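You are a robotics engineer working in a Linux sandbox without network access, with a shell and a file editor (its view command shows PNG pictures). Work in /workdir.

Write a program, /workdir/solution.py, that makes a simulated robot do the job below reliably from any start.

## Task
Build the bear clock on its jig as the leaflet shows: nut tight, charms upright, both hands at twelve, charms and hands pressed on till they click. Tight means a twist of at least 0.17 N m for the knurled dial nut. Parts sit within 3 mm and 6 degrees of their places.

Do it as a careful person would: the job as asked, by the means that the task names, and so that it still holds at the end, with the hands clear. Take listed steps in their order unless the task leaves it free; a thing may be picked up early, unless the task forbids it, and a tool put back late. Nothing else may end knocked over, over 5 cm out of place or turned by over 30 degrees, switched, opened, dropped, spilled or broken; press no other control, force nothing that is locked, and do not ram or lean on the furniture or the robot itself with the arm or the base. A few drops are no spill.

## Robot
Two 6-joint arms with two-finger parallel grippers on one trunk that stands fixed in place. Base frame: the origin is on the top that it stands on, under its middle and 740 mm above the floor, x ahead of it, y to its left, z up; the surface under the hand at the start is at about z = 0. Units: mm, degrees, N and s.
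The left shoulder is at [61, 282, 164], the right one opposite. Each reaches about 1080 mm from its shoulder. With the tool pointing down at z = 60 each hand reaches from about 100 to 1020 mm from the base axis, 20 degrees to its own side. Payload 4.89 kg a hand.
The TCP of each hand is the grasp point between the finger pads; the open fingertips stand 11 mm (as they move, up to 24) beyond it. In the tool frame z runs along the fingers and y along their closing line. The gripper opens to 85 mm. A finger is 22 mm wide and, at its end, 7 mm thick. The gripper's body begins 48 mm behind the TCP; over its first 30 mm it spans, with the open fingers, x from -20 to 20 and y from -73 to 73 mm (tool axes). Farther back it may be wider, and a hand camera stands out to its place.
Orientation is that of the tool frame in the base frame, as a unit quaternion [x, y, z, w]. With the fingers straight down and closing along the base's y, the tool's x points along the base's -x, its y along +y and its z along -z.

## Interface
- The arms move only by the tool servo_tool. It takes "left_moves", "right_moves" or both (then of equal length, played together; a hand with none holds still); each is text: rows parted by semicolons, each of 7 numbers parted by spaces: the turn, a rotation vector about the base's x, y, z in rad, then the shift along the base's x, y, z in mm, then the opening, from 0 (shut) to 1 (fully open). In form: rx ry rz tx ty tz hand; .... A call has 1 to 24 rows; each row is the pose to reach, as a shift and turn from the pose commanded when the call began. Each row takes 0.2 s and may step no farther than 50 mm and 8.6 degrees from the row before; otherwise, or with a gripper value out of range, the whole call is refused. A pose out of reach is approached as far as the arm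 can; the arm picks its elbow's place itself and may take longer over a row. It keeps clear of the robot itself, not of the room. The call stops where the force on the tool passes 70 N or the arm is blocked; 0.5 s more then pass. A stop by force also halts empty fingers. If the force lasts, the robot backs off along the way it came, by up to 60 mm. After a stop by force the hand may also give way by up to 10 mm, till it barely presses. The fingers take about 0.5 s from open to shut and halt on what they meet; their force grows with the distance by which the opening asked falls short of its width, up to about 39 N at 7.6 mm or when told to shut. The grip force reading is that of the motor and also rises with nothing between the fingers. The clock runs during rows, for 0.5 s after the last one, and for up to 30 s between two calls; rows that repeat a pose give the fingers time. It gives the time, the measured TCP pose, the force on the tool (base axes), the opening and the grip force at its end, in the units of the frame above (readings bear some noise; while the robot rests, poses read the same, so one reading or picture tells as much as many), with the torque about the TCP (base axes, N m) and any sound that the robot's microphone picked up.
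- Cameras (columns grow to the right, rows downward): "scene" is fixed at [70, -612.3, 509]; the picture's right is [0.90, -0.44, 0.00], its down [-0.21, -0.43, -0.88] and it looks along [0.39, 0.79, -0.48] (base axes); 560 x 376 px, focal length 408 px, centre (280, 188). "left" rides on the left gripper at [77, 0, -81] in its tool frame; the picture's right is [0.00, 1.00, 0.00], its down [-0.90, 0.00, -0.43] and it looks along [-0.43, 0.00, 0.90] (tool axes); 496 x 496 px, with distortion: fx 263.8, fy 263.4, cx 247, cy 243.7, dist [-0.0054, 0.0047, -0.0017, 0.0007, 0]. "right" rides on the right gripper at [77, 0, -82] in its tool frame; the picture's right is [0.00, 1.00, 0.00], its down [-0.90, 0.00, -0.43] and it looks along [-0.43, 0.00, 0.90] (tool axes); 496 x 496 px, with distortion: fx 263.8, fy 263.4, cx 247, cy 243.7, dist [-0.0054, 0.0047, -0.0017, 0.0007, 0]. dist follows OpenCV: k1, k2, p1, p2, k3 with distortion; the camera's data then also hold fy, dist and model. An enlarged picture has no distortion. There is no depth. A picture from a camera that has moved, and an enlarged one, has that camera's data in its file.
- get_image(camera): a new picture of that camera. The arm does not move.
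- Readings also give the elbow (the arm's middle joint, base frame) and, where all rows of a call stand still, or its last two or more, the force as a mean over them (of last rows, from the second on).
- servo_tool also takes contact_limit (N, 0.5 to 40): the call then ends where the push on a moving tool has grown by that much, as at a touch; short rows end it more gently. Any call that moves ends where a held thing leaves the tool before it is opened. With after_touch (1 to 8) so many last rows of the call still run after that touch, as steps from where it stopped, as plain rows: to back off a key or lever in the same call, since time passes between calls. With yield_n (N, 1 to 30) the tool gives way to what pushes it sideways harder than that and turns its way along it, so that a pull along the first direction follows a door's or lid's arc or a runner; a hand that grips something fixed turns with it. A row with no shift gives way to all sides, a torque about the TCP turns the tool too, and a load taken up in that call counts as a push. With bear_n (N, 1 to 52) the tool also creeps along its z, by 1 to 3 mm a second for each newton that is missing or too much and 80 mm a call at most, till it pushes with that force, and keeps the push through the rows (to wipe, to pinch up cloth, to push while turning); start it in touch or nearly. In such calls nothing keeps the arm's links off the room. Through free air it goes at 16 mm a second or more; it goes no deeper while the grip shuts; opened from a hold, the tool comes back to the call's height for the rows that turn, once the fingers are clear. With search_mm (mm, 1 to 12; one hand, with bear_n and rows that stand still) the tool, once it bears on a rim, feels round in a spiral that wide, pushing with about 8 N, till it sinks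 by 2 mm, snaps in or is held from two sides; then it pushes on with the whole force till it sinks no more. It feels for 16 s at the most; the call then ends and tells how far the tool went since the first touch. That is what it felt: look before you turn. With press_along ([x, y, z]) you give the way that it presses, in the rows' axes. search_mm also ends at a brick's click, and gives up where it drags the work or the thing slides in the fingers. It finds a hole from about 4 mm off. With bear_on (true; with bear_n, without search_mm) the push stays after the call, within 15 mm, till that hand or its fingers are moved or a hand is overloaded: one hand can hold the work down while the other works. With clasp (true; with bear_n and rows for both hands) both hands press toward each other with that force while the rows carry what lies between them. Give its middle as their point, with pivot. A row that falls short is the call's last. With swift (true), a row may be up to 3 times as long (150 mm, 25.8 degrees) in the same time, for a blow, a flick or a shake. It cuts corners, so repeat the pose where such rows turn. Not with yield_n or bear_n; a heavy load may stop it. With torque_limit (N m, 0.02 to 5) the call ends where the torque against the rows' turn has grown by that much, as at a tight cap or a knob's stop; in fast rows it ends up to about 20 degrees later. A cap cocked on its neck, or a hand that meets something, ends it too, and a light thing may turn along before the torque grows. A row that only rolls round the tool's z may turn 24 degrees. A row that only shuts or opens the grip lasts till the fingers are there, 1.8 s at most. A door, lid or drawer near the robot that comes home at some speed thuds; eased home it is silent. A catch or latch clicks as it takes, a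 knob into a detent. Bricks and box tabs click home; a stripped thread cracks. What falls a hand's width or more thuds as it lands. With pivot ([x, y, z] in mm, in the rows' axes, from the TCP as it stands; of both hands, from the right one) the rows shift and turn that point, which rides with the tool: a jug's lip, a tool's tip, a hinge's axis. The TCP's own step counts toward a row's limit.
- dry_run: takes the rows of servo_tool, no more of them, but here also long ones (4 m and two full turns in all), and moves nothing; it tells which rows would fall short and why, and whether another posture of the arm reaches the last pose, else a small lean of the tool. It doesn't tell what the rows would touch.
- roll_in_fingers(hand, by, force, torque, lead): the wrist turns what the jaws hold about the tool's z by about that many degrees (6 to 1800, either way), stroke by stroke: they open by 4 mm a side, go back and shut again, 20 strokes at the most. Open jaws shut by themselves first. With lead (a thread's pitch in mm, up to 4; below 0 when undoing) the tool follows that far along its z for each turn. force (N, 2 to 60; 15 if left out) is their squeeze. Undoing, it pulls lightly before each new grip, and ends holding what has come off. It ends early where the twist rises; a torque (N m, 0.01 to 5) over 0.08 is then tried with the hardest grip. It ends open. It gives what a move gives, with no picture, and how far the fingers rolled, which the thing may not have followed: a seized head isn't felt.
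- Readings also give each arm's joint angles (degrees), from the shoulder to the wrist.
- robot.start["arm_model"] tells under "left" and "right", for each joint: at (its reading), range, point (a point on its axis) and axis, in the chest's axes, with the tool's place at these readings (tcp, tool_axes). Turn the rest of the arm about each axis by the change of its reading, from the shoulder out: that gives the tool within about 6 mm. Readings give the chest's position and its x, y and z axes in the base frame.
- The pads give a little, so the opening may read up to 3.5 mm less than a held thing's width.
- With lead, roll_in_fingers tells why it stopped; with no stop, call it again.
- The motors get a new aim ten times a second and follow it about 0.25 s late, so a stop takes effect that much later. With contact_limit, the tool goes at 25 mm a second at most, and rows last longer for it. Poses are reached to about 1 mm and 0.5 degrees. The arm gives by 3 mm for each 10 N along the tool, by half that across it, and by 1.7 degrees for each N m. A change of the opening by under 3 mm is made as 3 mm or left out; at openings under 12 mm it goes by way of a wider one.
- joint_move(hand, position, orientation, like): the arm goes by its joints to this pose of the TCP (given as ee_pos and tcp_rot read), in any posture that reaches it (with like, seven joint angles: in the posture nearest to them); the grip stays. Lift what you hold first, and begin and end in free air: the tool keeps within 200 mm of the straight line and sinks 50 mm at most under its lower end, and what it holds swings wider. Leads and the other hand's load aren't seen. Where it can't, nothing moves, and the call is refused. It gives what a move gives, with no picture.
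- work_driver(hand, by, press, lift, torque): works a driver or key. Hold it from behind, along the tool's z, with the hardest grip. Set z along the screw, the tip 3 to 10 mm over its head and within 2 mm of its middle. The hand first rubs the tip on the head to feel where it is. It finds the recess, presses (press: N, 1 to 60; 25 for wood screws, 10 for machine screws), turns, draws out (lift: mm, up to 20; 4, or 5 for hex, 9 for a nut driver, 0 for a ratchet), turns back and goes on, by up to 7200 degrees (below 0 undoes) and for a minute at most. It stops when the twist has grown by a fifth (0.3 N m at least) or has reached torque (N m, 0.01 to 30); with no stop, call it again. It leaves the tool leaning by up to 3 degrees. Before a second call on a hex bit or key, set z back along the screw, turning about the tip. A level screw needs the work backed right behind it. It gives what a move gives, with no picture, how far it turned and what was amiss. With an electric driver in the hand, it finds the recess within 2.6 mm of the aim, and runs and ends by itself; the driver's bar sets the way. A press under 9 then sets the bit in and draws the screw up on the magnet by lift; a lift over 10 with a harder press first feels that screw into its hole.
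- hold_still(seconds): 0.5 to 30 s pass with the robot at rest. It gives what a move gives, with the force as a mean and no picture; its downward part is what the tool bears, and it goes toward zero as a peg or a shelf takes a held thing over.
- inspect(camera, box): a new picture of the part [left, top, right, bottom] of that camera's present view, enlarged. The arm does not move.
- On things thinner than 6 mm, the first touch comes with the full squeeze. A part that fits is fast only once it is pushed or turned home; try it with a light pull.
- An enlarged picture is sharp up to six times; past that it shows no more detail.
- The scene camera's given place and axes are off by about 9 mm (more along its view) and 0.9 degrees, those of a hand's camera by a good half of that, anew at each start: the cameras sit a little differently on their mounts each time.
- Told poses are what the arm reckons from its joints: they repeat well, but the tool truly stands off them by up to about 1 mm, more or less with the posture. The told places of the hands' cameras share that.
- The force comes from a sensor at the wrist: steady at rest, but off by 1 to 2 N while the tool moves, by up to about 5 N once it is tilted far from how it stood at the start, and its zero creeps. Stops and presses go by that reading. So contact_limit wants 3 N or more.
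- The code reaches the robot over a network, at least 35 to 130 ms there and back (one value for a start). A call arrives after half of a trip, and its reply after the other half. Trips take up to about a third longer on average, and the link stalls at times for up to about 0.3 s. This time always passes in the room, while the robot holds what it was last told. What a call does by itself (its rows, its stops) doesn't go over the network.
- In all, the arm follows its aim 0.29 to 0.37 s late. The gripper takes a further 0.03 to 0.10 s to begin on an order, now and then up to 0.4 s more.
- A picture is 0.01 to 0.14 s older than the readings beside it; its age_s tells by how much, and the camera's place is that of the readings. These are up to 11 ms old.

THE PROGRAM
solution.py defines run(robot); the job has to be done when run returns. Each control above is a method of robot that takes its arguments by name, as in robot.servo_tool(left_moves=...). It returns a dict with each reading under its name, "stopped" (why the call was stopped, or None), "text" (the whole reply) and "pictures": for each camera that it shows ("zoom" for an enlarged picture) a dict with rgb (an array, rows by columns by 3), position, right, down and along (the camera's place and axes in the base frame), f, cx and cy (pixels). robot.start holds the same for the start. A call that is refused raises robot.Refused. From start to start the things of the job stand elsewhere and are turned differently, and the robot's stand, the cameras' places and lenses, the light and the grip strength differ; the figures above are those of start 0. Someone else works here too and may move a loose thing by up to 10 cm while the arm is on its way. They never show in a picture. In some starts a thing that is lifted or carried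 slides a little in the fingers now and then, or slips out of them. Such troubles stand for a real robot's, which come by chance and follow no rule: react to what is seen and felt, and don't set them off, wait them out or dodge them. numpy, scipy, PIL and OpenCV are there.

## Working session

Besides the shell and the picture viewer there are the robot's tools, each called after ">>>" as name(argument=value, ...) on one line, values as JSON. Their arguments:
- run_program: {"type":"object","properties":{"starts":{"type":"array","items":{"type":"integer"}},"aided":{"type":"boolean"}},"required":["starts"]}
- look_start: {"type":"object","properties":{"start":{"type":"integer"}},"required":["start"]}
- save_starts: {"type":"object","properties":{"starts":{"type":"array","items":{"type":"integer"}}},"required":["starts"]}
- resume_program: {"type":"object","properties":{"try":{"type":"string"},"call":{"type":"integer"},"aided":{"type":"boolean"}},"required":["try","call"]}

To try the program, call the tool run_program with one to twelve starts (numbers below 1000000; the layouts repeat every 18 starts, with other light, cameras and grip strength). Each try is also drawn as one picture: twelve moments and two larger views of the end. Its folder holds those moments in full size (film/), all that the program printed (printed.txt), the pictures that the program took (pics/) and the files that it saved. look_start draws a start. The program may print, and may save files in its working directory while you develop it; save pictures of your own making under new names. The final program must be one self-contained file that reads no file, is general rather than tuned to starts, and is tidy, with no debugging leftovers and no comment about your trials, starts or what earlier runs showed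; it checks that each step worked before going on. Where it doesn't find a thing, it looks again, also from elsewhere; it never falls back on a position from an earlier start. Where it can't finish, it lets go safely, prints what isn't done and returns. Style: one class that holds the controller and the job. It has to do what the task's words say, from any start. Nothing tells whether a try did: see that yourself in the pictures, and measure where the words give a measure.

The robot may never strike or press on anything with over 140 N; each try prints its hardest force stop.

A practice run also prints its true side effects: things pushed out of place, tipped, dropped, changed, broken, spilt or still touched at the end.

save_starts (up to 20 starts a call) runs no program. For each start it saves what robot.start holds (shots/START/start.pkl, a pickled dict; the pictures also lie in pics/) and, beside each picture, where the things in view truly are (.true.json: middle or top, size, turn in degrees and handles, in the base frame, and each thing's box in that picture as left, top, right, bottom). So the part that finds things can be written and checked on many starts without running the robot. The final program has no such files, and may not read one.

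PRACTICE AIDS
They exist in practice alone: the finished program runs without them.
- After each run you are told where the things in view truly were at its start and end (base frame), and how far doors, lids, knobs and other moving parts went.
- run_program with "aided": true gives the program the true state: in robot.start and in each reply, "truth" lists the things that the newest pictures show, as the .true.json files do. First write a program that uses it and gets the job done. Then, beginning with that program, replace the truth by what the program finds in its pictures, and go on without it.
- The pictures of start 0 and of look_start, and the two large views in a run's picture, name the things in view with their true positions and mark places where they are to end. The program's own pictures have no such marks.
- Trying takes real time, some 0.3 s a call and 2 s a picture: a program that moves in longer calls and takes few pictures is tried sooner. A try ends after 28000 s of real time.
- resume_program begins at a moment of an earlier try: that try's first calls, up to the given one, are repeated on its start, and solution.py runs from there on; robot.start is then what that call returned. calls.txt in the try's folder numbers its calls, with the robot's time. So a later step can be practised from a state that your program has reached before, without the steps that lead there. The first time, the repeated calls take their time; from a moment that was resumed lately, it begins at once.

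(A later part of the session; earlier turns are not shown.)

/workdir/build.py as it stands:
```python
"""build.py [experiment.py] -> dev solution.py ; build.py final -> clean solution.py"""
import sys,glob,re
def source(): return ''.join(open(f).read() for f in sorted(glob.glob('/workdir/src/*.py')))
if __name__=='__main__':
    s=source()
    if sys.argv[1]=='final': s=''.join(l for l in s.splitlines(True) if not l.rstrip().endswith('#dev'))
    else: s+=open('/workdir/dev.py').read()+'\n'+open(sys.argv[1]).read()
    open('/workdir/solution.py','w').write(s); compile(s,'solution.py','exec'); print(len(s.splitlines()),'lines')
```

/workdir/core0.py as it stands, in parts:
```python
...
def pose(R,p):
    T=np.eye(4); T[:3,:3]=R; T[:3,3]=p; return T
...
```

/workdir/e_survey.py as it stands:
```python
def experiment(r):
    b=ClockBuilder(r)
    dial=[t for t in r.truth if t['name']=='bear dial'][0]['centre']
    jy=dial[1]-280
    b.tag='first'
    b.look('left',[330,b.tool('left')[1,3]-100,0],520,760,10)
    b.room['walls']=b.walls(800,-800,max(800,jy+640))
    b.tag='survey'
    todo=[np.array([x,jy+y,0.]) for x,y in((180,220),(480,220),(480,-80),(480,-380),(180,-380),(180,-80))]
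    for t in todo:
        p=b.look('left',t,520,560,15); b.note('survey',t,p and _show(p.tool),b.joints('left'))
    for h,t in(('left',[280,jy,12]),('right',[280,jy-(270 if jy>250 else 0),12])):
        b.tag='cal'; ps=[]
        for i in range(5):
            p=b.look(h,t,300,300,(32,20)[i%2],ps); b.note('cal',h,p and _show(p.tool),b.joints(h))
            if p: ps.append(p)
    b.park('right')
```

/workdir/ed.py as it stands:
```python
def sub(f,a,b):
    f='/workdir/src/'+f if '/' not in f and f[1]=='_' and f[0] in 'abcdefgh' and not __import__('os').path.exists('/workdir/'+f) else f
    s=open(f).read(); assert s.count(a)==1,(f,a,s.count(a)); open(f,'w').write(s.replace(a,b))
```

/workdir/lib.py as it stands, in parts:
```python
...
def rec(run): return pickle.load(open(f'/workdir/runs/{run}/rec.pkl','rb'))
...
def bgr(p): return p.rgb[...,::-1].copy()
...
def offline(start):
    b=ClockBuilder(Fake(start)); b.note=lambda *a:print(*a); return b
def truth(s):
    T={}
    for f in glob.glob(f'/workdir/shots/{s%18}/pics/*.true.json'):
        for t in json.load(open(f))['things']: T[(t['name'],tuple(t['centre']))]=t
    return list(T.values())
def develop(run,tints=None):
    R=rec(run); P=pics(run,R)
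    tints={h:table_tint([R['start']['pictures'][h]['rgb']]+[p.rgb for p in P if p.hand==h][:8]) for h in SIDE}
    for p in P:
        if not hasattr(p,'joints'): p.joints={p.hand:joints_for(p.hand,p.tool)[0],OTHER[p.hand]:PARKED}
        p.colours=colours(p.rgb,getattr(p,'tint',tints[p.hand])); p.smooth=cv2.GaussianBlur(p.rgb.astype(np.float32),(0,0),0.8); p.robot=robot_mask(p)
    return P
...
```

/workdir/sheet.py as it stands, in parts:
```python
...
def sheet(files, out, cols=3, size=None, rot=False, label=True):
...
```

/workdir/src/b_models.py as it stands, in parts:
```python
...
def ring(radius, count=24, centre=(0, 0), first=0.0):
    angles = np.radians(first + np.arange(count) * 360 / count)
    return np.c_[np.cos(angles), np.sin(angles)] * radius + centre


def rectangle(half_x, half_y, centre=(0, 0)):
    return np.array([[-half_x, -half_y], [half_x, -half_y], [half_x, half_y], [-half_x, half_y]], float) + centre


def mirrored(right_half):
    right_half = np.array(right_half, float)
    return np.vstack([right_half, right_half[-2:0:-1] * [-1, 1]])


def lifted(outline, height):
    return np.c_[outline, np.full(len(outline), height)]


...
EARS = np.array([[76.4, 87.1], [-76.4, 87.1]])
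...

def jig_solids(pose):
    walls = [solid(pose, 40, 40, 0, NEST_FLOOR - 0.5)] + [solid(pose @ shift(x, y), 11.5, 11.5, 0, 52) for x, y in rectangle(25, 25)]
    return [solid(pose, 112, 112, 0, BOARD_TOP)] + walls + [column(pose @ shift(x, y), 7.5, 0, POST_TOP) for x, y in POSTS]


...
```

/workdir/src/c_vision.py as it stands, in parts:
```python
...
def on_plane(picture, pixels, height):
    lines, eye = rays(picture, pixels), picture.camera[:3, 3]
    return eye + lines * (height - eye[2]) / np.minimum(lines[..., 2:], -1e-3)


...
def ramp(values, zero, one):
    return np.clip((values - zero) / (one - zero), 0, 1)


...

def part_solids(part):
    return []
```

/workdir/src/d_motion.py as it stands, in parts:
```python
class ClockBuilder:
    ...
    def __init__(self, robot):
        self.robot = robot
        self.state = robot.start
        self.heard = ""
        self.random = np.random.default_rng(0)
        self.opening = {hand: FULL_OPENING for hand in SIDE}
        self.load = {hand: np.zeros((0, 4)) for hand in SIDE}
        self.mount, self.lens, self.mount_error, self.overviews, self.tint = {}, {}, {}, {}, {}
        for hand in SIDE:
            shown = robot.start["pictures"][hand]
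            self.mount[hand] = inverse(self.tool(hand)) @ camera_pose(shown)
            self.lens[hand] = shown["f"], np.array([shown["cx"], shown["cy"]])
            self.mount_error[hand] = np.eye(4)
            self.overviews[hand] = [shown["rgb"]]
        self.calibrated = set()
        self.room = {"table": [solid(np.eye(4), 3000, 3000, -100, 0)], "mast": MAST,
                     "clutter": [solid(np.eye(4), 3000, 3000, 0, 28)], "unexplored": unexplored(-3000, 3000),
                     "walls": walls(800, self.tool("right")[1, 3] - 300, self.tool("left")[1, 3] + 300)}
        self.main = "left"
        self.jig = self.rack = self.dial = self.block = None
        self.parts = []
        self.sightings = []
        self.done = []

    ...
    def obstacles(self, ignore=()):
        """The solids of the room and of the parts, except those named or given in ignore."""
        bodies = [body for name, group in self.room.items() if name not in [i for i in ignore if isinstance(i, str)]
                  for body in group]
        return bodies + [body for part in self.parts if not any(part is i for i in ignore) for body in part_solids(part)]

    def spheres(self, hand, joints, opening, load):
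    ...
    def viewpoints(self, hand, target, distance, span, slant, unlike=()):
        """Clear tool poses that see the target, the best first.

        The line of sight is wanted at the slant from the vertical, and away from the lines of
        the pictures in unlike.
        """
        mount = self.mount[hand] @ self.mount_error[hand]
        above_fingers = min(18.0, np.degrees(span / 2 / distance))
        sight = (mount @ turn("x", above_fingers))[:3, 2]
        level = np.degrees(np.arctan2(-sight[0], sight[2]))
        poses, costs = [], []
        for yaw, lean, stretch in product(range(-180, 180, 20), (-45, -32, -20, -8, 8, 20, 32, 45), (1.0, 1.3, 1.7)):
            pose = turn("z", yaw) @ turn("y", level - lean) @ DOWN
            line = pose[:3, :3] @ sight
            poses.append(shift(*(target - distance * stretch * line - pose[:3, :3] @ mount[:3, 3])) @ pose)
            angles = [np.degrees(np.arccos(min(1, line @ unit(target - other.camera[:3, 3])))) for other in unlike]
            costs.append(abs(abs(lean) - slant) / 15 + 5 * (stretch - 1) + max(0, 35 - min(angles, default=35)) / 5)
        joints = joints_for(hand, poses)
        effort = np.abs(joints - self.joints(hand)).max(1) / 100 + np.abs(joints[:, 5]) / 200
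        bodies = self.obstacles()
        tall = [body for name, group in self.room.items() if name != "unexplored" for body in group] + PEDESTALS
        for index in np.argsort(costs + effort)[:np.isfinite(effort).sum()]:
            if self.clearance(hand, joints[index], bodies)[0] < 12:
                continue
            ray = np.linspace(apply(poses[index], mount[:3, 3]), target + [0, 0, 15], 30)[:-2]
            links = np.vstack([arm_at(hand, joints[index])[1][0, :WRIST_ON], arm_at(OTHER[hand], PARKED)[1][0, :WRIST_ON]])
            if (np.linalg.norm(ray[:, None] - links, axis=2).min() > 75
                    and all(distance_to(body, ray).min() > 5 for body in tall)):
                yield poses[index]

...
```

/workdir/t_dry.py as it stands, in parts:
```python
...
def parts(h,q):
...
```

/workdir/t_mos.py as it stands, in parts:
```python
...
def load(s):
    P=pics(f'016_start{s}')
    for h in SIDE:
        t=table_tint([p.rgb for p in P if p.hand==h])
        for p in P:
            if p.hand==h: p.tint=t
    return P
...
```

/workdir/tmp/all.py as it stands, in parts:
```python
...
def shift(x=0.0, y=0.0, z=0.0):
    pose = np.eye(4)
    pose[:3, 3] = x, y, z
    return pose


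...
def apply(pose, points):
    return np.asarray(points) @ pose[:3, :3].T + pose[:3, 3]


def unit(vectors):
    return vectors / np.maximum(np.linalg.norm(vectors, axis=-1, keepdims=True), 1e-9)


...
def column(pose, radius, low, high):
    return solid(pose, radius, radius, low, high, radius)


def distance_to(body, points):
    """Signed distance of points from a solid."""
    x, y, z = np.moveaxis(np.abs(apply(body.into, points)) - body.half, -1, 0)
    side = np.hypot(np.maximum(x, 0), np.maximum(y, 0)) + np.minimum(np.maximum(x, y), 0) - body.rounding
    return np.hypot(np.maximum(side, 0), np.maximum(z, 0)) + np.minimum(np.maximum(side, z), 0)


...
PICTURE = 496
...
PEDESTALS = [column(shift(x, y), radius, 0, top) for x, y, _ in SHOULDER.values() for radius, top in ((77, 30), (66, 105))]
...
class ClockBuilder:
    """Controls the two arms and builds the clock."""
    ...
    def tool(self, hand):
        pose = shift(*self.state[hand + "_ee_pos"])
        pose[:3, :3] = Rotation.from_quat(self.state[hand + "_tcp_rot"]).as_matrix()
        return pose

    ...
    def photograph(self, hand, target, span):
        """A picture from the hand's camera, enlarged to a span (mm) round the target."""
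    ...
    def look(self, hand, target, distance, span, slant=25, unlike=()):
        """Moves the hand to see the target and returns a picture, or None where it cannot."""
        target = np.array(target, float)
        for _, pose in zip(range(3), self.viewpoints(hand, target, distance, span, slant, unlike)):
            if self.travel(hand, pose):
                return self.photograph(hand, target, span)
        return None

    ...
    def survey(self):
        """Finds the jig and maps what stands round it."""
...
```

View /workdir/tmp/a.png

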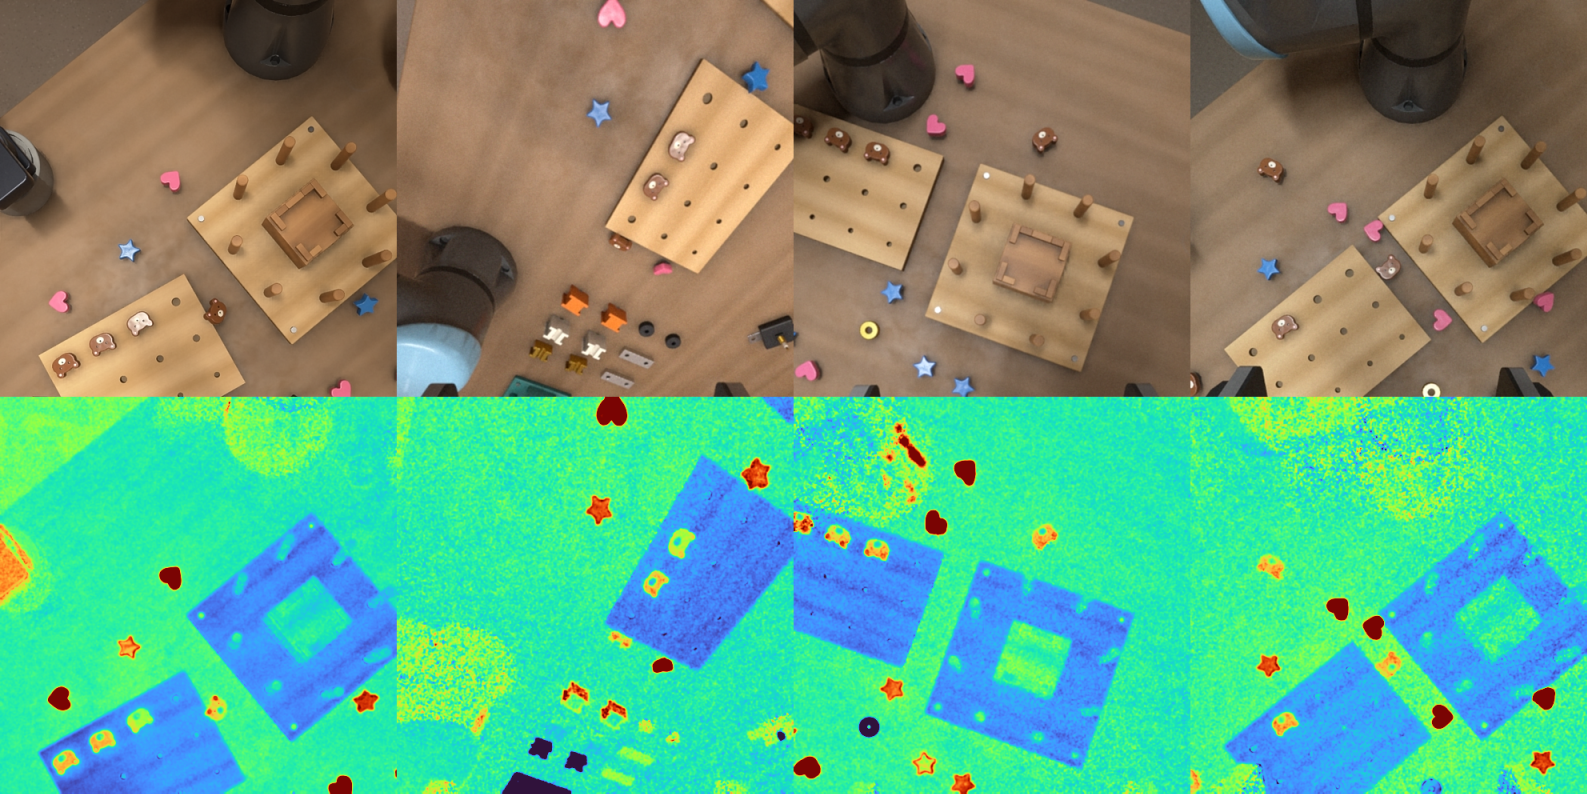

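```bash
cd /workdir; python3 - <<'E'
from ed import sub
sub('/workdir/src/c_vision.py','''def part_solids(part):
    return []
''','''# ---------------------------------------------------------------------------- finding small parts

def membership(picture, kind):
    """How far each pixel has the colour of a kind of part, or, for "other", of anything but wood."""
    red, yellow, bright = np.moveaxis(picture.colours, 2, 0)
    red, yellow = np.exp(red + 0.2) - 1, 1 - np.exp(-yellow - 0.25)
    brown = ramp(red - 1.33 * yellow, 0.0, 0.07)
    brass = ramp(yellow - 0.9 * red, 0.22, 0.32)
    grey = ramp(np.hypot(red, yellow), 0.19, 0.09)
    return {"bear": lambda: brown * ramp(yellow - 0.15 * red, 0.0, 0.04) * ramp(yellow, 0.62, 0.55),
            "heart": lambda: ramp(red, 0.08, 0.2) * ramp(-yellow - 0.1 * red, -0.04, 0.04),
            "star": lambda: ramp(-red, 0.0, 0.1) * ramp(-yellow, 0.0, 0.12),
            "nut": lambda: brass,
            "minute hand": lambda: ramp(red, 0.3, 0.55) * ramp(np.abs(yellow / np.maximum(red, 0.1)), 0.2, 0.1),
            "hour hand": lambda: grey * ramp(bright, 0.35, 0.15),
            "movement": lambda: np.maximum(grey, brass),
            "other": lambda: np.max([brown, brass, grey, ramp(-red, 0.0, 0.1)], 0)}[kind]().astype(np.float32)


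def blobs(picture, kind, depth):
    """Outlines (pixels) of the patches of a kind's colour, for things about depth mm from the camera."""
    grain = picture.focal / depth
    soft = cv2.GaussianBlur(membership(picture, kind) * (1 - picture.robot), (0, 0), 0.6 * grain)
    brush = cv2.getStructuringElement(cv2.MORPH_ELLIPSE, (2 * int(1.2 * grain + 0.5) + 1,) * 2)
    mask = cv2.morphologyEx((soft > 0.5).astype(np.uint8), cv2.MORPH_CLOSE, brush)
    return [outline[:, 0].astype(np.float32) for outline in cv2.findContours(mask, cv2.RETR_EXTERNAL, cv2.CHAIN_APPROX_NONE)[0]
            if cv2.contourArea(outline) > 60 * grain ** 2]
''')
sub('/workdir/src/d_motion.py','''        """The solids of the room and of the parts, except those named or given in ignore."""
        bodies = [body for name, group in self.room.items() if name not in [i for i in ignore if isinstance(i, str)]
                  for body in group]
        return bodies + [body for part in self.parts if not any(part is i for i in ignore) for body in part_solids(part)]
''','''        """The solids of the room, except the groups named in ignore."""
        return [body for name, group in self.room.items() if name not in ignore for body in group]
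''')
sub('/workdir/src/d_motion.py','''        self.parts = []
        self.sightings = []
''','''        self.hints = {kind: [] for kind in KINDS}
        self.mounted = []
''')
sub('/workdir/src/d_motion.py','''for name, group in self.room.items() if name != "unexplored" for body in group] + PEDESTALS''','''for body in self.obstacles(("unexplored", "clutter"))] + PEDESTALS''')
sub('/workdir/src/d_motion.py','''tall = [body for body in self.obstacles(("unexplored", "clutter"))] + PEDESTALS''','''tall = self.obstacles(("unexplored", "clutter")) + PEDESTALS''')
sub('/workdir/src/b_models.py','''def jig_solids(pose):''','''# The small parts. layers: outlines with the heights between which they stand; length and area: the
# limits of what a picture shows of the part, from any side.
STAR = np.stack([ring(16.5, 5, first=90), ring(8.5, 5, first=126)], 1).reshape(-1, 2)
HEART = mirrored([[0, -12.6], [2.1, -11.6], [3.7, -10.2], [7.6, -6.4], [11.5, -2], [12.9, 0], [14.1, 2.5], [14.5, 5.3], [14, 8.1],
                  [12.3, 10.3], [10.1, 12], [7.1, 12.2], [4.1, 11.2], [1.4, 7.9], [0, 6.8]])
BEAR = mirrored([[0, -12.4], [5.2, -12.6], [9.3, -12.1], [11.2, -11.2], [12.9, -9.9], [14.4, -8.3], [15.3, -6.3], [16.2, -2.1], [15.7, 0],
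                 [14.9, 4], [16.1, 6.7], [15.9, 9.2], [14.7, 11.3], [12.7, 12.7], [9.5, 12.3], [7.5, 9], [0, 9.5]])
KINDS = {
    "movement": Record(length=(55, 115), area=(1500, 6500), layers=[
        (rectangle(28, 28), 0, 15), (rectangle(11, 11, (0, 39)), 0, 2), (rectangle(6.8, 6.8), 15, 22.5), (ring(5, 16), 22.5, 35),
        (ring(3, 12), 35, 45), (ring(1.75, 8), 45, 53)]),
    "nut": Record(length=(19, 36), area=(180, 800), layers=[(ring(12.2, 36), 0, 10)]),
    "bear": Record(length=(22, 46), area=(220, 1300), layers=[(BEAR, 7.5, 17), (ring(4.8, 16), 0, 7.5)]),
    "heart": Record(length=(20, 42), area=(200, 1100), layers=[(HEART, 7.5, 17), (ring(3.8, 16), 0, 7.5)]),
    "star": Record(length=(20, 42), area=(200, 1100), layers=[(STAR, 7.5, 17), (ring(2.8, 16), 0, 7.5)]),
    "hour hand": Record(length=(38, 70), area=(250, 800), layers=[
        (ring(8, 28), 0, 9), (mirrored([[0, 0], [1.7, 0], [5.5, 35.6], [0, 50]]), 2, 4)]),
    "minute hand": Record(length=(45, 92), area=(250, 900), layers=[
        (ring(8, 28), 0, 12), (mirrored([[0, 0], [1.7, 0], [3.5, 50], [0, 68]]), 2, 4)])}


def jig_solids(pose):''')
E
cat > src/f_parts.py <<'E'

    # ------------------------------------------------------------------------ finding parts

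    def landing(self, picture, pixel):
        """Where a part seen at the pixel would lie, or None if the line of sight meets no place for one."""
        line = on_plane(picture, pixel, np.arange(min(280, picture.camera[2, 3]), -3, -2)[:, None])
        first = {name: min(np.argmax(np.r_[distance_to(body, line) < 0, True]) for body in group)
                 for name, group in self.room.items() if name not in ("clutter", "unexplored", "movement") and group}
        support = min(first, key=first.get)
        place = line[max(0, first[support] - 6)]
        taken = [pose[:3, 3] for _, pose in self.mounted]
        if support == "dial":
            taken += list(apply(self.dial, lifted(EARS * 1.05, 10)))
        if (support in ("leaflet", "mast", "walls") or any(np.linalg.norm((place - spot)[:2]) < 19 for spot in taken)
                or any(distance_to(body, place) < 0 for body in PEDESTALS + self.room["unexplored"][::3] * ("leaflet" in self.room))):
            return None
        return place

    def sightings(self, picture, kind):
        """The patches in a picture that may be parts of the kind, each with its place."""
        found, model = [], KINDS[kind]
        depth = np.linalg.norm(on_plane(picture, [PICTURE / 2] * 2, 10) - picture.camera[:3, 3])
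        for outline in blobs(picture, kind, depth):
            middle, sides, _ = cv2.minAreaRect(outline)
            place = self.landing(picture, middle)
            if place is not None:
                sight = place - picture.camera[:3, 3]
                scale = sight @ picture.camera[:3, 2] / picture.focal
                area = cv2.contourArea(outline) * scale ** 2 * (unit(sight) @ picture.camera[:3, 2])
                if model.length[0] < max(sides) * scale < model.length[1] and model.area[0] < area < model.area[1]:
                    found.append(Record(place=place, outline=outline))
        return found

    def gather_hints(self, pictures):
        """Notes where parts seem to lie."""
        for picture, kind in product(pictures, KINDS):
            for seen in self.sightings(picture, kind):
                known = [hint for hint in self.hints[kind] if np.linalg.norm((hint.place - seen.place)[:2]) < 25]
                if known:
                    known[0].votes += 1
                else:
                    self.hints[kind].append(Record(place=seen.place, votes=1))
E
cat > t_sight.py <<'E'
from lib import *
import re
def restore(run):
    b=offline(rec(run)['start']); f=sorted(glob.glob(f'runs/{run}/state_*.pkl'))[0]; vars(b).update(pickle.load(open(f,'rb'))); b.hints={k:[] for k in KINDS}; b.mounted=[]; return b
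NM={'pegged bear':'bear','pegged heart':'heart','pegged star':'star','knurled dial nut':'nut','clock movement':'movement'}
if __name__=='__main__':
  for s in (18,19,21,22,24,25,26,27,28,31,34,35):
    run=f'018_start{s}'; b=restore(run); P=develop(run)
    for p in P: p.camera=p.told@b.mount_error['left']
    t=time.time(); b.gather_hints(P[6:]); T=truth(s); o=''
    for k,H in b.hints.items():
        tt=[np.array(x['centre']) for x in T if NM.get(x['name'],x['name'])==k]
        miss=[x for x in tt if not any(np.linalg.norm((h.place-x)[:2])<25 for h in H)]
        extra=[h for h in H if not any(np.linalg.norm((h.place-x)[:2])<25 for x in tt)]
        want=4 if k in('bear','heart','star') else 1
        if miss or len(H)!=want: o+=' %s %d'%(k,len(H))+''.join(' MISS(%d,%d)'%tuple(x[:2]) for x in miss)+''.join(' +(%d,%d,%d)v%d'%(*h.place,h.votes) for h in extra)+';'
    print(s,'%.1fs'%(time.time()-t),o)
E
python3 t_sight.py
```

```text
Traceback (most recent call last):
  File "/workdir/t_sight.py", line 10, in <module>
    t=time.time(); b.gather_hints(P[6:]); T=truth(s); o=''
                   ~~~~~~~~~~~~~~^^^^^^^
  File "/workdir/tmp/all.py", line 931, in gather_hints
    for seen in self.sightings(picture, kind):
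                ~~~~~~~~~~~~~~^^^^^^^^^^^^^^^
TypeError: 'list' object is not callable
```

```bash
cd /workdir; sed -i "s/b.mounted=\[\]; return b/b.mounted=[]; vars(b).pop('sightings',0); return b/" t_sight.py; python3 t_sight.py
```

```text
18 0.2s  bear 8 +(544,238,10)v2 +(505,156,10)v1 +(176,-57,10)v2 +(139,161,10)v1; hour hand 2 +(271,-221,10)v1;
19 0.2s  bear 9 +(555,274,10)v2 +(300,-277,10)v1 +(160,-28,9)v2 +(117,22,10)v2 +(71,109,10)v1;
21 0.3s  bear 8 MISS(96,96) +(257,482,10)v1 +(195,387,10)v1 +(503,219,10)v2 +(429,149,10)v2 +(326,-259,10)v3;
22 0.2s  bear 8 +(232,-83,10)v1 +(123,80,10)v2 +(64,66,10)v2 +(316,213,10)v1; hour hand 2 +(-95,660,10)v1;
24 0.3s  movement 2 +(-149,470,9)v1; bear 9 +(532,489,10)v2 +(479,436,10)v2 +(411,522,10)v2 +(282,335,10)v1 +(252,269,10)v1;
25 0.2s  bear 9 +(491,474,10)v2 +(179,463,22)v2 +(115,522,10)v2 +(164,278,10)v1 +(175,166,10)v1 +(32,537,10)v2;
26 0.2s  bear 7 +(435,334,10)v2 +(422,82,10)v3 +(298,237,10)v2; heart 3 MISS(86,-42); hour hand 2 +(-91,41,10)v1;
27 0.3s  bear 8 +(601,99,10)v1 +(514,246,10)v1 +(517,162,10)v1 +(272,-99,10)v1; hour hand 2 +(-84,666,10)v1;
28 0.2s  bear 7 +(426,345,10)v3 +(300,-175,12)v1 +(355,222,10)v1;
31 0.2s  bear 6 +(525,178,10)v2 +(122,0,10)v2; hour hand 2 +(-90,43,10)v1;
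34 0.2s  bear 8 MISS(230,13) +(498,179,10)v1 +(337,126,10)v1 +(267,132,10)v1 +(302,-274,10)v1 +(226,-273,10)v1;
35 0.3s  bear 6 MISS(230,113) +(257,207,10)v1 +(288,111,22)v1 +(180,337,10)v1;
```

```bash
cd /workdir; python3 - <<'E'
from ed import sub
sub('/workdir/src/c_vision.py','''    return [outline[:, 0].astype(np.float32) for outline in cv2.findContours(mask, cv2.RETR_EXTERNAL, cv2.CHAIN_APPROX_NONE)[0]
            if cv2.contourArea(outline) > 60 * grain ** 2]
''','''    outlines = []
    for outline in cv2.findContours(mask, cv2.RETR_EXTERNAL, cv2.CHAIN_APPROX_NONE)[0]:
        left, top, width, height = cv2.boundingRect(outline)
        if 2.2 * mask[top:top + height, left:left + width].sum() > cv2.contourArea(outline) > 60 * grain ** 2:
            outlines.append(outline[:, 0].astype(np.float32))
    return outlines
''')
sub('/workdir/src/f_parts.py','''if (support in ("leaflet", "mast", "walls") or''','''if (support in ("leaflet", "mast", "walls") or place[0] < -30 or''')
E
python3 t_sight.py
cat > e_data.py <<'E'
def experiment(r):
    b=ClockBuilder(r); b.tag='survey'
    P=b.survey(); b.gather_hints(P); b.snap('surveyed')
    T=[(k,h.place) for k in KINDS for h in b.hints[k]]
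    at=b.tool('left')[:3,3]
    b.room['movement']=[column(shift(*h.place[:2]),50,0,56) for h in b.hints['movement']]
    while T:
        T.sort(key=lambda t:np.linalg.norm(t[1]-at)); name,at=T.pop(0); ps=[]
        for k in range(2):
            b.tag=(name,tuple(at))
            p=b.look('left',at,200,KINDS[name].length[1]+45,32,ps)
            if p is None: b.note('no view',name,at); continue
            ps.append(p)
            if k==0: b.tag='wide'; b.photograph('left',at,260)
E
python3 build.py e_data.py
```

```text
18 0.3s 
19 0.3s  bear 5 +(300,-277,10)v1;
21 0.3s  bear 5 MISS(96,96) +(257,482,10)v1 +(195,387,10)v1;
22 0.3s 
24 0.3s 
25 0.3s  bear 5 +(179,463,22)v2 +(175,166,10)v1;
26 0.3s  heart 3 MISS(86,-42);
27 0.3s 
28 0.3s  bear 5 +(300,-175,12)v1;
31 0.3s 
34 0.3s  bear 5 MISS(230,13) +(302,-274,10)v1 +(226,-273,10)v1;
35 0.3s  bear 3 MISS(230,113);
995 lines
```

>>> run_program(starts=[36,39,40,43,44,49,53])

```text
start 36: the program ran to its end; ended at 136 s after 98 calls; force stops 0; side effects: none; picture: runs/019_start36/film.png
truly, at the start (base frame, mm): clock movement middle [503.0, 72.0, 27.0], turned -174.0 degrees; bear dial middle [260.0, 584.0, 65.0], turned -55.0 degrees; knurled dial nut middle [498.0, -44.0, 5.0], turned 157.0 degrees; pegged bear middle [317.0, 94.0, 10.0], turned 116.0 degrees; pegged bear middle [265.0, 8.0, 16.0], turned -95.0 degrees; pegged bear middle [255.0, -47.0, 16.0], turned -107.0 degrees; pegged bear middle [245.0, -102.0, 16.0], turned -94.0 degrees; pegged heart middle [173.0, -59.0, 9.0], turned -31.0 degrees; pegged heart middle [546.0, 238.0, 9.0], turned 2.0 degrees; pegged heart middle [508.0, 159.0, 9.0], turned 92.0 degrees; pegged heart middle [140.0, 166.0, 9.0], turned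 -167.0 degrees; pegged star middle [274.0, -219.0, 9.0], turned -91.0 degrees; pegged star middle [436.0, 261.0, 9.0], turned 62.0 degrees; pegged star middle [178.0, 59.0, 9.0], turned 38.0 degrees; pegged star middle [324.0, -203.0, 9.0], turned -162.0 degrees; hour hand middle [641.0, -64.0, 5.0], turned -159.0 degrees
truly, at the end (base frame, mm): clock movement middle [503.0, 72.0, 27.0], turned -174.0 degrees; bear dial middle [260.0, 584.0, 65.0], turned -55.0 degrees; knurled dial nut middle [498.0, -44.0, 5.0], turned 157.0 degrees; pegged bear middle [317.0, 94.0, 10.0], turned 116.0 degrees; pegged bear middle [265.0, 8.0, 16.0], turned -95.0 degrees; pegged bear middle [255.0, -47.0, 16.0], turned -107.0 degrees; pegged bear middle [245.0, -102.0, 16.0], turned -94.0 degrees; pegged heart middle [173.0, -59.0, 9.0], turned -31.0 degrees; pegged heart middle [546.0, 238.0, 9.0], turned 2.0 degrees; pegged heart middle [508.0, 159.0, 9.0], turned 92.0 degrees; pegged heart middle [140.0, 166.0, 9.0], turned -167.0 degrees; pegged star middle [274.0, -219.0, 9.0], turned -91.0 degrees; pegged star middle [436.0, 261.0, 9.0], turned 62.0 degrees; pegged star middle [178.0, 59.0, 9.0], turned 38.0 degrees; pegged star middle [324.0, -203.0, 9.0], turned -162.0 degrees; hour hand middle [641.0, -64.0, 5.0], turned -159.0 degrees
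cpu 12 s

start 39: the program ran to its end; ended at 147 s after 103 calls; force stops 0; side effects: none; picture: runs/019_start39/film.png
truly, at the start (base frame, mm): clock movement middle [582.0, -278.0, 27.0], turned 148.0 degrees; bear dial middle [496.0, 447.0, 5.0], turned 141.0 degrees; knurled dial nut middle [433.0, -30.0, 5.0], turned -98.0 degrees; pegged bear middle [96.0, 96.0, 9.0], turned -20.0 degrees; pegged bear middle [233.0, -104.0, 16.0], turned -84.0 degrees; pegged bear middle [235.0, -160.0, 16.0], turned -95.0 degrees; pegged bear middle [240.0, -253.0, 10.0], turned -4.0 degrees; pegged heart middle [93.0, -37.0, 9.0], turned -152.0 degrees; pegged heart middle [426.0, 148.0, 8.0], turned 31.0 degrees; pegged heart middle [500.0, 217.0, 9.0], turned -42.0 degrees; pegged heart middle [322.0, -259.0, 9.0], turned -142.0 degrees; pegged star middle [469.0, 50.0, 9.0], turned -84.0 degrees; pegged star middle [555.0, -68.0, 9.0], turned -32.0 degrees; pegged star middle [127.0, -124.0, 9.0], turned 130.0 degrees; pegged star middle [265.0, -6.0, 8.0], turned 36.0 degrees; hour hand middle [490.0, -53.0, 5.0], turned 38.0 degrees
truly, at the end (base frame, mm): clock movement middle [582.0, -278.0, 27.0], turned 148.0 degrees; bear dial middle [496.0, 447.0, 5.0], turned 141.0 degrees; knurled dial nut middle [433.0, -30.0, 5.0], turned -98.0 degrees; pegged bear middle [96.0, 96.0, 9.0], turned -20.0 degrees; pegged bear middle [233.0, -104.0, 16.0], turned -84.0 degrees; pegged bear middle [235.0, -160.0, 16.0], turned -95.0 degrees; pegged bear middle [240.0, -253.0, 10.0], turned -4.0 degrees; pegged heart middle [93.0, -37.0, 9.0], turned -152.0 degrees; pegged heart middle [426.0, 148.0, 8.0], turned 31.0 degrees; pegged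 heart middle [500.0, 217.0, 9.0], turned -42.0 degrees; pegged heart middle [322.0, -259.0, 9.0], turned -142.0 degrees; pegged star middle [469.0, 50.0, 9.0], turned -84.0 degrees; pegged star middle [555.0, -68.0, 9.0], turned -32.0 degrees; pegged star middle [127.0, -124.0, 9.0], turned 130.0 degrees; pegged star middle [265.0, -6.0, 8.0], turned 36.0 degrees; hour hand middle [490.0, -53.0, 5.0], turned 38.0 degrees
cpu 10 s

start 40: the program ran to its end; ended at 146 s after 107 calls; force stops 0; side effects: none; picture: runs/019_start40/film.png
truly, at the start (base frame, mm): clock movement middle [537.0, 124.0, 27.0], turned 107.0 degrees; bear dial middle [232.0, 639.0, 65.0], turned -90.0 degrees; knurled dial nut middle [424.0, 83.0, 5.0], turned 0.0 degrees; pegged bear middle [77.0, 179.0, 9.0], turned -16.0 degrees; pegged bear middle [133.0, 198.0, 9.0], turned -60.0 degrees; pegged bear middle [230.0, 57.0, 16.0], turned -97.0 degrees; pegged bear middle [108.0, 11.0, 9.0], turned -104.0 degrees; pegged heart middle [316.0, 211.0, 9.0], turned -4.0 degrees; pegged heart middle [234.0, -86.0, 9.0], turned 43.0 degrees; pegged star middle [454.0, 162.0, 9.0], turned -88.0 degrees; pegged star middle [495.0, 247.0, 9.0], turned 132.0 degrees; pegged star middle [175.0, 343.0, 8.0], turned 45.0 degrees; pegged star middle [261.0, 208.0, 10.0], turned -147.0 degrees; hour hand middle [441.0, 41.0, 5.0], turned -80.0 degrees; minute hand middle [444.0, -89.0, 6.0], turned -32.0 degrees; thumb nut middle [435.0, -180.0, 7.0], turned -90.0 degrees
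truly, at the end (base frame, mm): clock movement middle [537.0, 124.0, 27.0], turned 107.0 degrees; bear dial middle [232.0, 639.0, 65.0], turned -90.0 degrees; knurled dial nut middle [424.0, 83.0, 5.0], turned 0.0 degrees; pegged bear middle [77.0, 179.0, 9.0], turned -16.0 degrees; pegged bear middle [133.0, 198.0, 9.0], turned -60.0 degrees; pegged bear middle [230.0, 57.0, 16.0], turned -97.0 degrees; pegged bear middle [108.0, 11.0, 9.0], turned -104.0 degrees; pegged heart middle [316.0, 211.0, 9.0], turned -4.0 degrees; pegged heart middle [125.0, 84.0, 9.0], turned 138.0 degrees; pegged heart middle [234.0, -86.0, 9.0], turned 43.0 degrees; pegged star middle [454.0, 162.0, 9.0], turned -88.0 degrees; pegged star middle [495.0, 247.0, 9.0], turned 132.0 degrees; pegged star middle [175.0, 343.0, 8.0], turned 45.0 degrees; pegged star middle [261.0, 208.0, 10.0], turned -147.0 degrees; hour hand middle [441.0, 41.0, 5.0], turned -80.0 degrees; minute hand middle [444.0, -89.0, 6.0], turned -32.0 degrees
cpu 13 s

start 43: the program ran to its end; ended at 144 s after 102 calls; force stops 0; side effects: none; picture: runs/019_start43/film.png
truly, at the start (base frame, mm): clock movement middle [270.0, 241.0, 27.0], turned -91.0 degrees; bear dial middle [149.0, 1027.0, 65.0], turned -65.0 degrees; knurled dial nut middle [411.0, 532.0, 5.0], turned 64.0 degrees; pegged bear middle [83.0, 670.0, 9.0], turned -35.0 degrees; pegged bear middle [180.0, 407.0, 16.0], turned -97.0 degrees; pegged bear middle [180.0, 351.0, 16.0], turned -84.0 degrees; pegged heart middle [169.0, 275.0, 9.0], turned 20.0 degrees; pegged heart middle [487.0, 475.0, 9.0], turned -86.0 degrees; pegged star middle [459.0, 426.0, 8.0], turned -27.0 degrees; pegged star middle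 [351.0, 545.0, 9.0], turned -159.0 degrees; pegged star middle [438.0, 679.0, 9.0], turned 80.0 degrees; pegged star middle [433.0, 622.0, 9.0], turned -102.0 degrees; hour hand middle [470.0, 417.0, 5.0], turned -48.0 degrees; minute hand middle [499.0, 330.0, 6.0], turned 132.0 degrees; leaflet middle [649.0, -160.0, 133.0], turned -90.0 degrees; wooden block middle [150.0, 1028.0, 30.0], turned -65.0 degrees
truly, at the end (base frame, mm): clock movement middle [270.0, 241.0, 27.0], turned -91.0 degrees; bear dial middle [149.0, 1027.0, 65.0], turned -65.0 degrees; knurled dial nut middle [411.0, 532.0, 5.0], turned 64.0 degrees; pegged bear middle [83.0, 670.0, 9.0], turned -35.0 degrees; pegged bear middle [180.0, 463.0, 16.0], turned -85.0 degrees; pegged bear middle [180.0, 407.0, 16.0], turned -97.0 degrees; pegged bear middle [180.0, 351.0, 16.0], turned -84.0 degrees; pegged heart middle [169.0, 275.0, 9.0], turned 20.0 degrees; pegged heart middle [487.0, 475.0, 9.0], turned -86.0 degrees; pegged star middle [459.0, 426.0, 8.0], turned -27.0 degrees; pegged star middle [351.0, 545.0, 9.0], turned -159.0 degrees; pegged star middle [438.0, 679.0, 9.0], turned 80.0 degrees; pegged star middle [433.0, 622.0, 9.0], turned -102.0 degrees; hour hand middle [470.0, 417.0, 5.0], turned -48.0 degrees; minute hand middle [499.0, 330.0, 6.0], turned 132.0 degrees; wooden block middle [150.0, 1028.0, 30.0], turned -65.0 degrees
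cpu 16 s

start 44: the program ran to its end; ended at 146 s after 107 calls; force stops 0; side effects: none; picture: runs/019_start44/film.png
truly, at the start (base frame, mm): clock movement middle [450.0, 169.0, 27.0], turned -87.0 degrees; bear dial middle [277.0, 615.0, 46.0], turned -83.0 degrees; knurled dial nut middle [476.0, 82.0, 5.0], turned -106.0 degrees; pegged bear middle [170.0, 197.0, 9.0], turned -14.0 degrees; pegged bear middle [113.0, 176.0, 9.0], turned 142.0 degrees; pegged bear middle [97.0, 103.0, 9.0], turned 42.0 degrees; pegged bear middle [153.0, -24.0, 9.0], turned -13.0 degrees; pegged heart middle [302.0, 237.0, 8.0], turned 37.0 degrees; pegged heart middle [435.0, 329.0, 9.0], turned 2.0 degrees; pegged heart middle [86.0, -42.0, 9.0], turned -85.0 degrees; pegged heart middle [421.0, 78.0, 9.0], turned -19.0 degrees; pegged star middle [540.0, 139.0, 9.0], turned 94.0 degrees; pegged star middle [537.0, 33.0, 9.0], turned 122.0 degrees; pegged star middle [500.0, 312.0, 9.0], turned -151.0 degrees; pegged star middle [359.0, 217.0, 9.0], turned 47.0 degrees; hour hand middle [451.0, 23.0, 5.0], turned -79.0 degrees
truly, at the end (base frame, mm): clock movement middle [450.0, 169.0, 27.0], turned -87.0 degrees; bear dial middle [277.0, 615.0, 46.0], turned -83.0 degrees; knurled dial nut middle [476.0, 82.0, 5.0], turned -106.0 degrees; pegged bear middle [159.0, 131.0, 9.0], turned -12.0 degrees; pegged bear middle [113.0, 176.0, 9.0], turned 142.0 degrees; pegged bear middle [97.0, 103.0, 9.0], turned 42.0 degrees; pegged bear middle [153.0, -24.0, 9.0], turned -13.0 degrees; pegged heart middle [302.0, 237.0, 8.0], turned 37.0 degrees; pegged heart middle [435.0, 329.0, 9.0], turned 2.0 degrees; pegged heart middle [86.0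, -42.0, 9.0], turned -85.0 degrees; pegged heart middle [421.0, 78.0, 9.0], turned -19.0 degrees; pegged star middle [540.0, 139.0, 9.0], turned 94.0 degrees; pegged star middle [537.0, 33.0, 9.0], turned 122.0 degrees; pegged star middle [500.0, 312.0, 9.0], turned -151.0 degrees; pegged star middle [359.0, 217.0, 9.0], turned 47.0 degrees; hour hand middle [451.0, 23.0, 5.0], turned -79.0 degrees
cpu 12 s

start 49: the program ran to its end; ended at 147 s after 102 calls; force stops 0; side effects: none; picture: runs/019_start49/film.png
truly, at the start (base frame, mm): clock movement middle [494.0, 425.0, 27.0], turned 66.0 degrees; bear dial middle [304.0, 652.0, 65.0], turned -109.0 degrees; knurled dial nut middle [405.0, 101.0, 5.0], turned -127.0 degrees; pegged bear middle [133.0, 276.0, 9.0], turned -157.0 degrees; pegged bear middle [76.0, 222.0, 9.0], turned 55.0 degrees; pegged bear middle [192.0, 38.0, 10.0], turned 114.0 degrees; pegged bear middle [276.0, -92.0, 9.0], turned -156.0 degrees; pegged heart middle [124.0, 4.0, 9.0], turned 149.0 degrees; pegged heart middle [179.0, 283.0, 9.0], turned 24.0 degrees; pegged heart middle [527.0, 176.0, 9.0], turned 48.0 degrees; pegged heart middle [363.0, 210.0, 8.0], turned 93.0 degrees; pegged star middle [151.0, 200.0, 9.0], turned -163.0 degrees; pegged star middle [499.0, 95.0, 9.0], turned 72.0 degrees; pegged star middle [419.0, 240.0, 9.0], turned -158.0 degrees; pegged star middle [438.0, 186.0, 9.0], turned -171.0 degrees; hour hand middle [427.0, -8.0, 5.0], turned -115.0 degrees
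truly, at the end (base frame, mm): clock movement middle [494.0, 425.0, 27.0], turned 66.0 degrees; bear dial middle [304.0, 652.0, 65.0], turned -109.0 degrees; knurled dial nut middle [405.0, 101.0, 5.0], turned -127.0 degrees; pegged bear middle [133.0, 276.0, 9.0], turned -157.0 degrees; pegged bear middle [76.0, 222.0, 9.0], turned 55.0 degrees; pegged bear middle [192.0, 38.0, 10.0], turned 114.0 degrees; pegged bear middle [276.0, -92.0, 9.0], turned -156.0 degrees; pegged heart middle [124.0, 4.0, 9.0], turned 149.0 degrees; pegged heart middle [179.0, 283.0, 9.0], turned 24.0 degrees; pegged heart middle [527.0, 176.0, 9.0], turned 48.0 degrees; pegged heart middle [363.0, 210.0, 8.0], turned 93.0 degrees; pegged star middle [151.0, 200.0, 9.0], turned -163.0 degrees; pegged star middle [499.0, 95.0, 9.0], turned 72.0 degrees; pegged star middle [419.0, 240.0, 9.0], turned -158.0 degrees; pegged star middle [438.0, 186.0, 9.0], turned -171.0 degrees; hour hand middle [427.0, -8.0, 5.0], turned -115.0 degrees
cpu 12 s

start 53: the program ran to its end; ended at 129 s after 95 calls; force stops 0; side effects: none; picture: runs/019_start53/film.png
truly, at the start (base frame, mm): clock movement middle [480.0, 359.0, 27.0], turned -103.0 degrees; bear dial middle [306.0, 594.0, 65.0], turned -124.0 degrees; knurled dial nut middle [521.0, 132.0, 5.0], turned -49.0 degrees; pegged bear middle [340.0, 228.0, 9.0], turned 57.0 degrees; pegged bear middle [230.0, 113.0, 16.0], turned -85.0 degrees; pegged bear middle [102.0, 213.0, 9.0], turned -107.0 degrees; pegged bear middle [230.0, 1.0, 16.0], turned -84.0 degrees; pegged heart middle [554.0, -19.0, 9.0], turned -100.0 degrees; pegged heart middle [284.0, 113.0, 16.0], turned -84.0 degrees; pegged heart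 middle [186.0, 334.0, 10.0], turned 36.0 degrees; pegged heart middle [261.0, 204.0, 10.0], turned 75.0 degrees; pegged star middle [273.0, -84.0, 9.0], turned -63.0 degrees; pegged star middle [431.0, 257.0, 12.0], turned -25.0 degrees; pegged star middle [514.0, 46.0, 9.0], turned -9.0 degrees; pegged star middle [115.0, 138.0, 9.0], turned -146.0 degrees; hour hand middle [436.0, 127.0, 5.0], turned -116.0 degrees
truly, at the end (base frame, mm): clock movement middle [480.0, 359.0, 27.0], turned -103.0 degrees; bear dial middle [306.0, 594.0, 65.0], turned -124.0 degrees; knurled dial nut middle [521.0, 132.0, 5.0], turned -49.0 degrees; pegged bear middle [340.0, 228.0, 9.0], turned 57.0 degrees; pegged bear middle [230.0, 113.0, 16.0], turned -85.0 degrees; pegged bear middle [102.0, 213.0, 9.0], turned -107.0 degrees; pegged bear middle [230.0, 1.0, 16.0], turned -84.0 degrees; pegged heart middle [554.0, -19.0, 9.0], turned -100.0 degrees; pegged heart middle [284.0, 113.0, 16.0], turned -84.0 degrees; pegged heart middle [186.0, 334.0, 10.0], turned 36.0 degrees; pegged heart middle [261.0, 204.0, 10.0], turned 75.0 degrees; pegged star middle [273.0, -84.0, 9.0], turned -63.0 degrees; pegged star middle [431.0, 257.0, 12.0], turned -25.0 degrees; pegged star middle [514.0, 46.0, 9.0], turned -9.0 degrees; pegged star middle [115.0, 138.0, 9.0], turned -146.0 degrees; hour hand middle [436.0, 127.0, 5.0], turned -116.0 degrees
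cpu 11 s
```

```bash
cd /workdir
cat > t_close.py <<'E'
from lib import *
RUNS=[f'019_start{s}' for s in (36,39,40,43,44,49,53)]
def groups(run):
    P=develop(run); G={}
    for p in P:
        if isinstance(p.tag,tuple): G.setdefault(p.tag,[]).append(p)
    return G
if __name__=='__main__':
    kind=sys.argv[1]; ims=[]
    for run in RUNS:
        for tag,ps in groups(run).items():
            if tag[0]==kind:
                for p in ps:
                    im=bgr(p); d=np.linalg.norm(np.array(tag[1])-p.camera[:3,3])
                    for o in blobs(p,kind,d): cv2.polylines(im,[o.astype(np.int32)],True,(0,255,0),2)
                    ims.append(im[70:-70,70:-70])
    sheet(ims[:int(sys.argv[2])],'tmp/a.png',12,130)
E
python3 t_close.py bear 60
```

```text
(no output)
```

View /workdir/tmp/a.png

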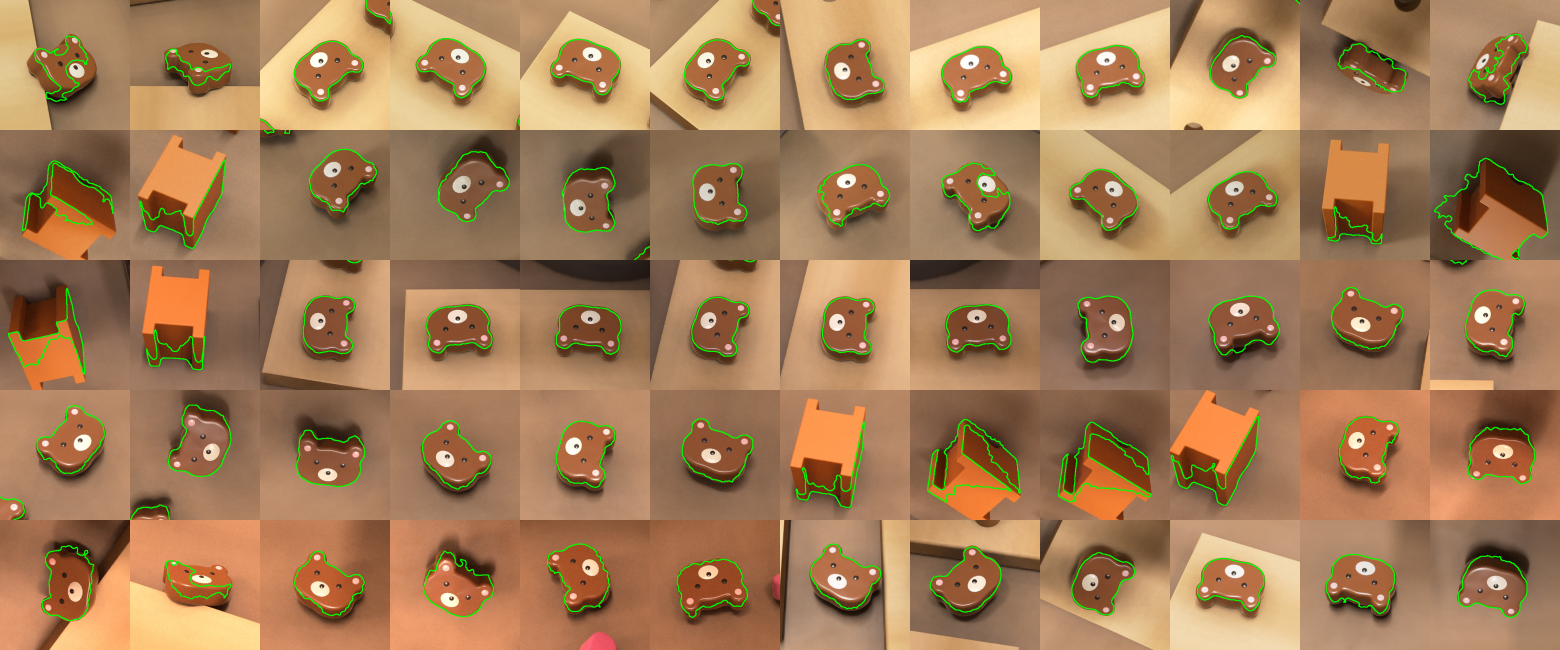

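```bash
cd /workdir; cat > t_hue.py <<'E'
from t_close import *
ps=[p for run in RUNS for tag,g in groups(run).items() if tag[0]=='bear' for p in g]
ims=[]
for i in (0,1,10,11,15,19,33,49,51,59):
    p=ps[i]; r,y,b=np.moveaxis(cv2.GaussianBlur(p.colours,(0,0),1.2),2,0)
    cm=lambda d:cv2.applyColorMap(np.clip(128+d,0,255).astype(np.uint8),cv2.COLORMAP_TURBO)
    ims.append(np.vstack([x[100:-100,100:-100] for x in(bgr(p),cm((r-0.5*y)*500),cm(r*300))]))
cv2.imwrite('tmp/a.png',cv2.resize(np.hstack(ims),None,fx=0.55,fy=0.55,interpolation=cv2.INTER_AREA))
E
python3 t_hue.py
```

```text
(no output)
```

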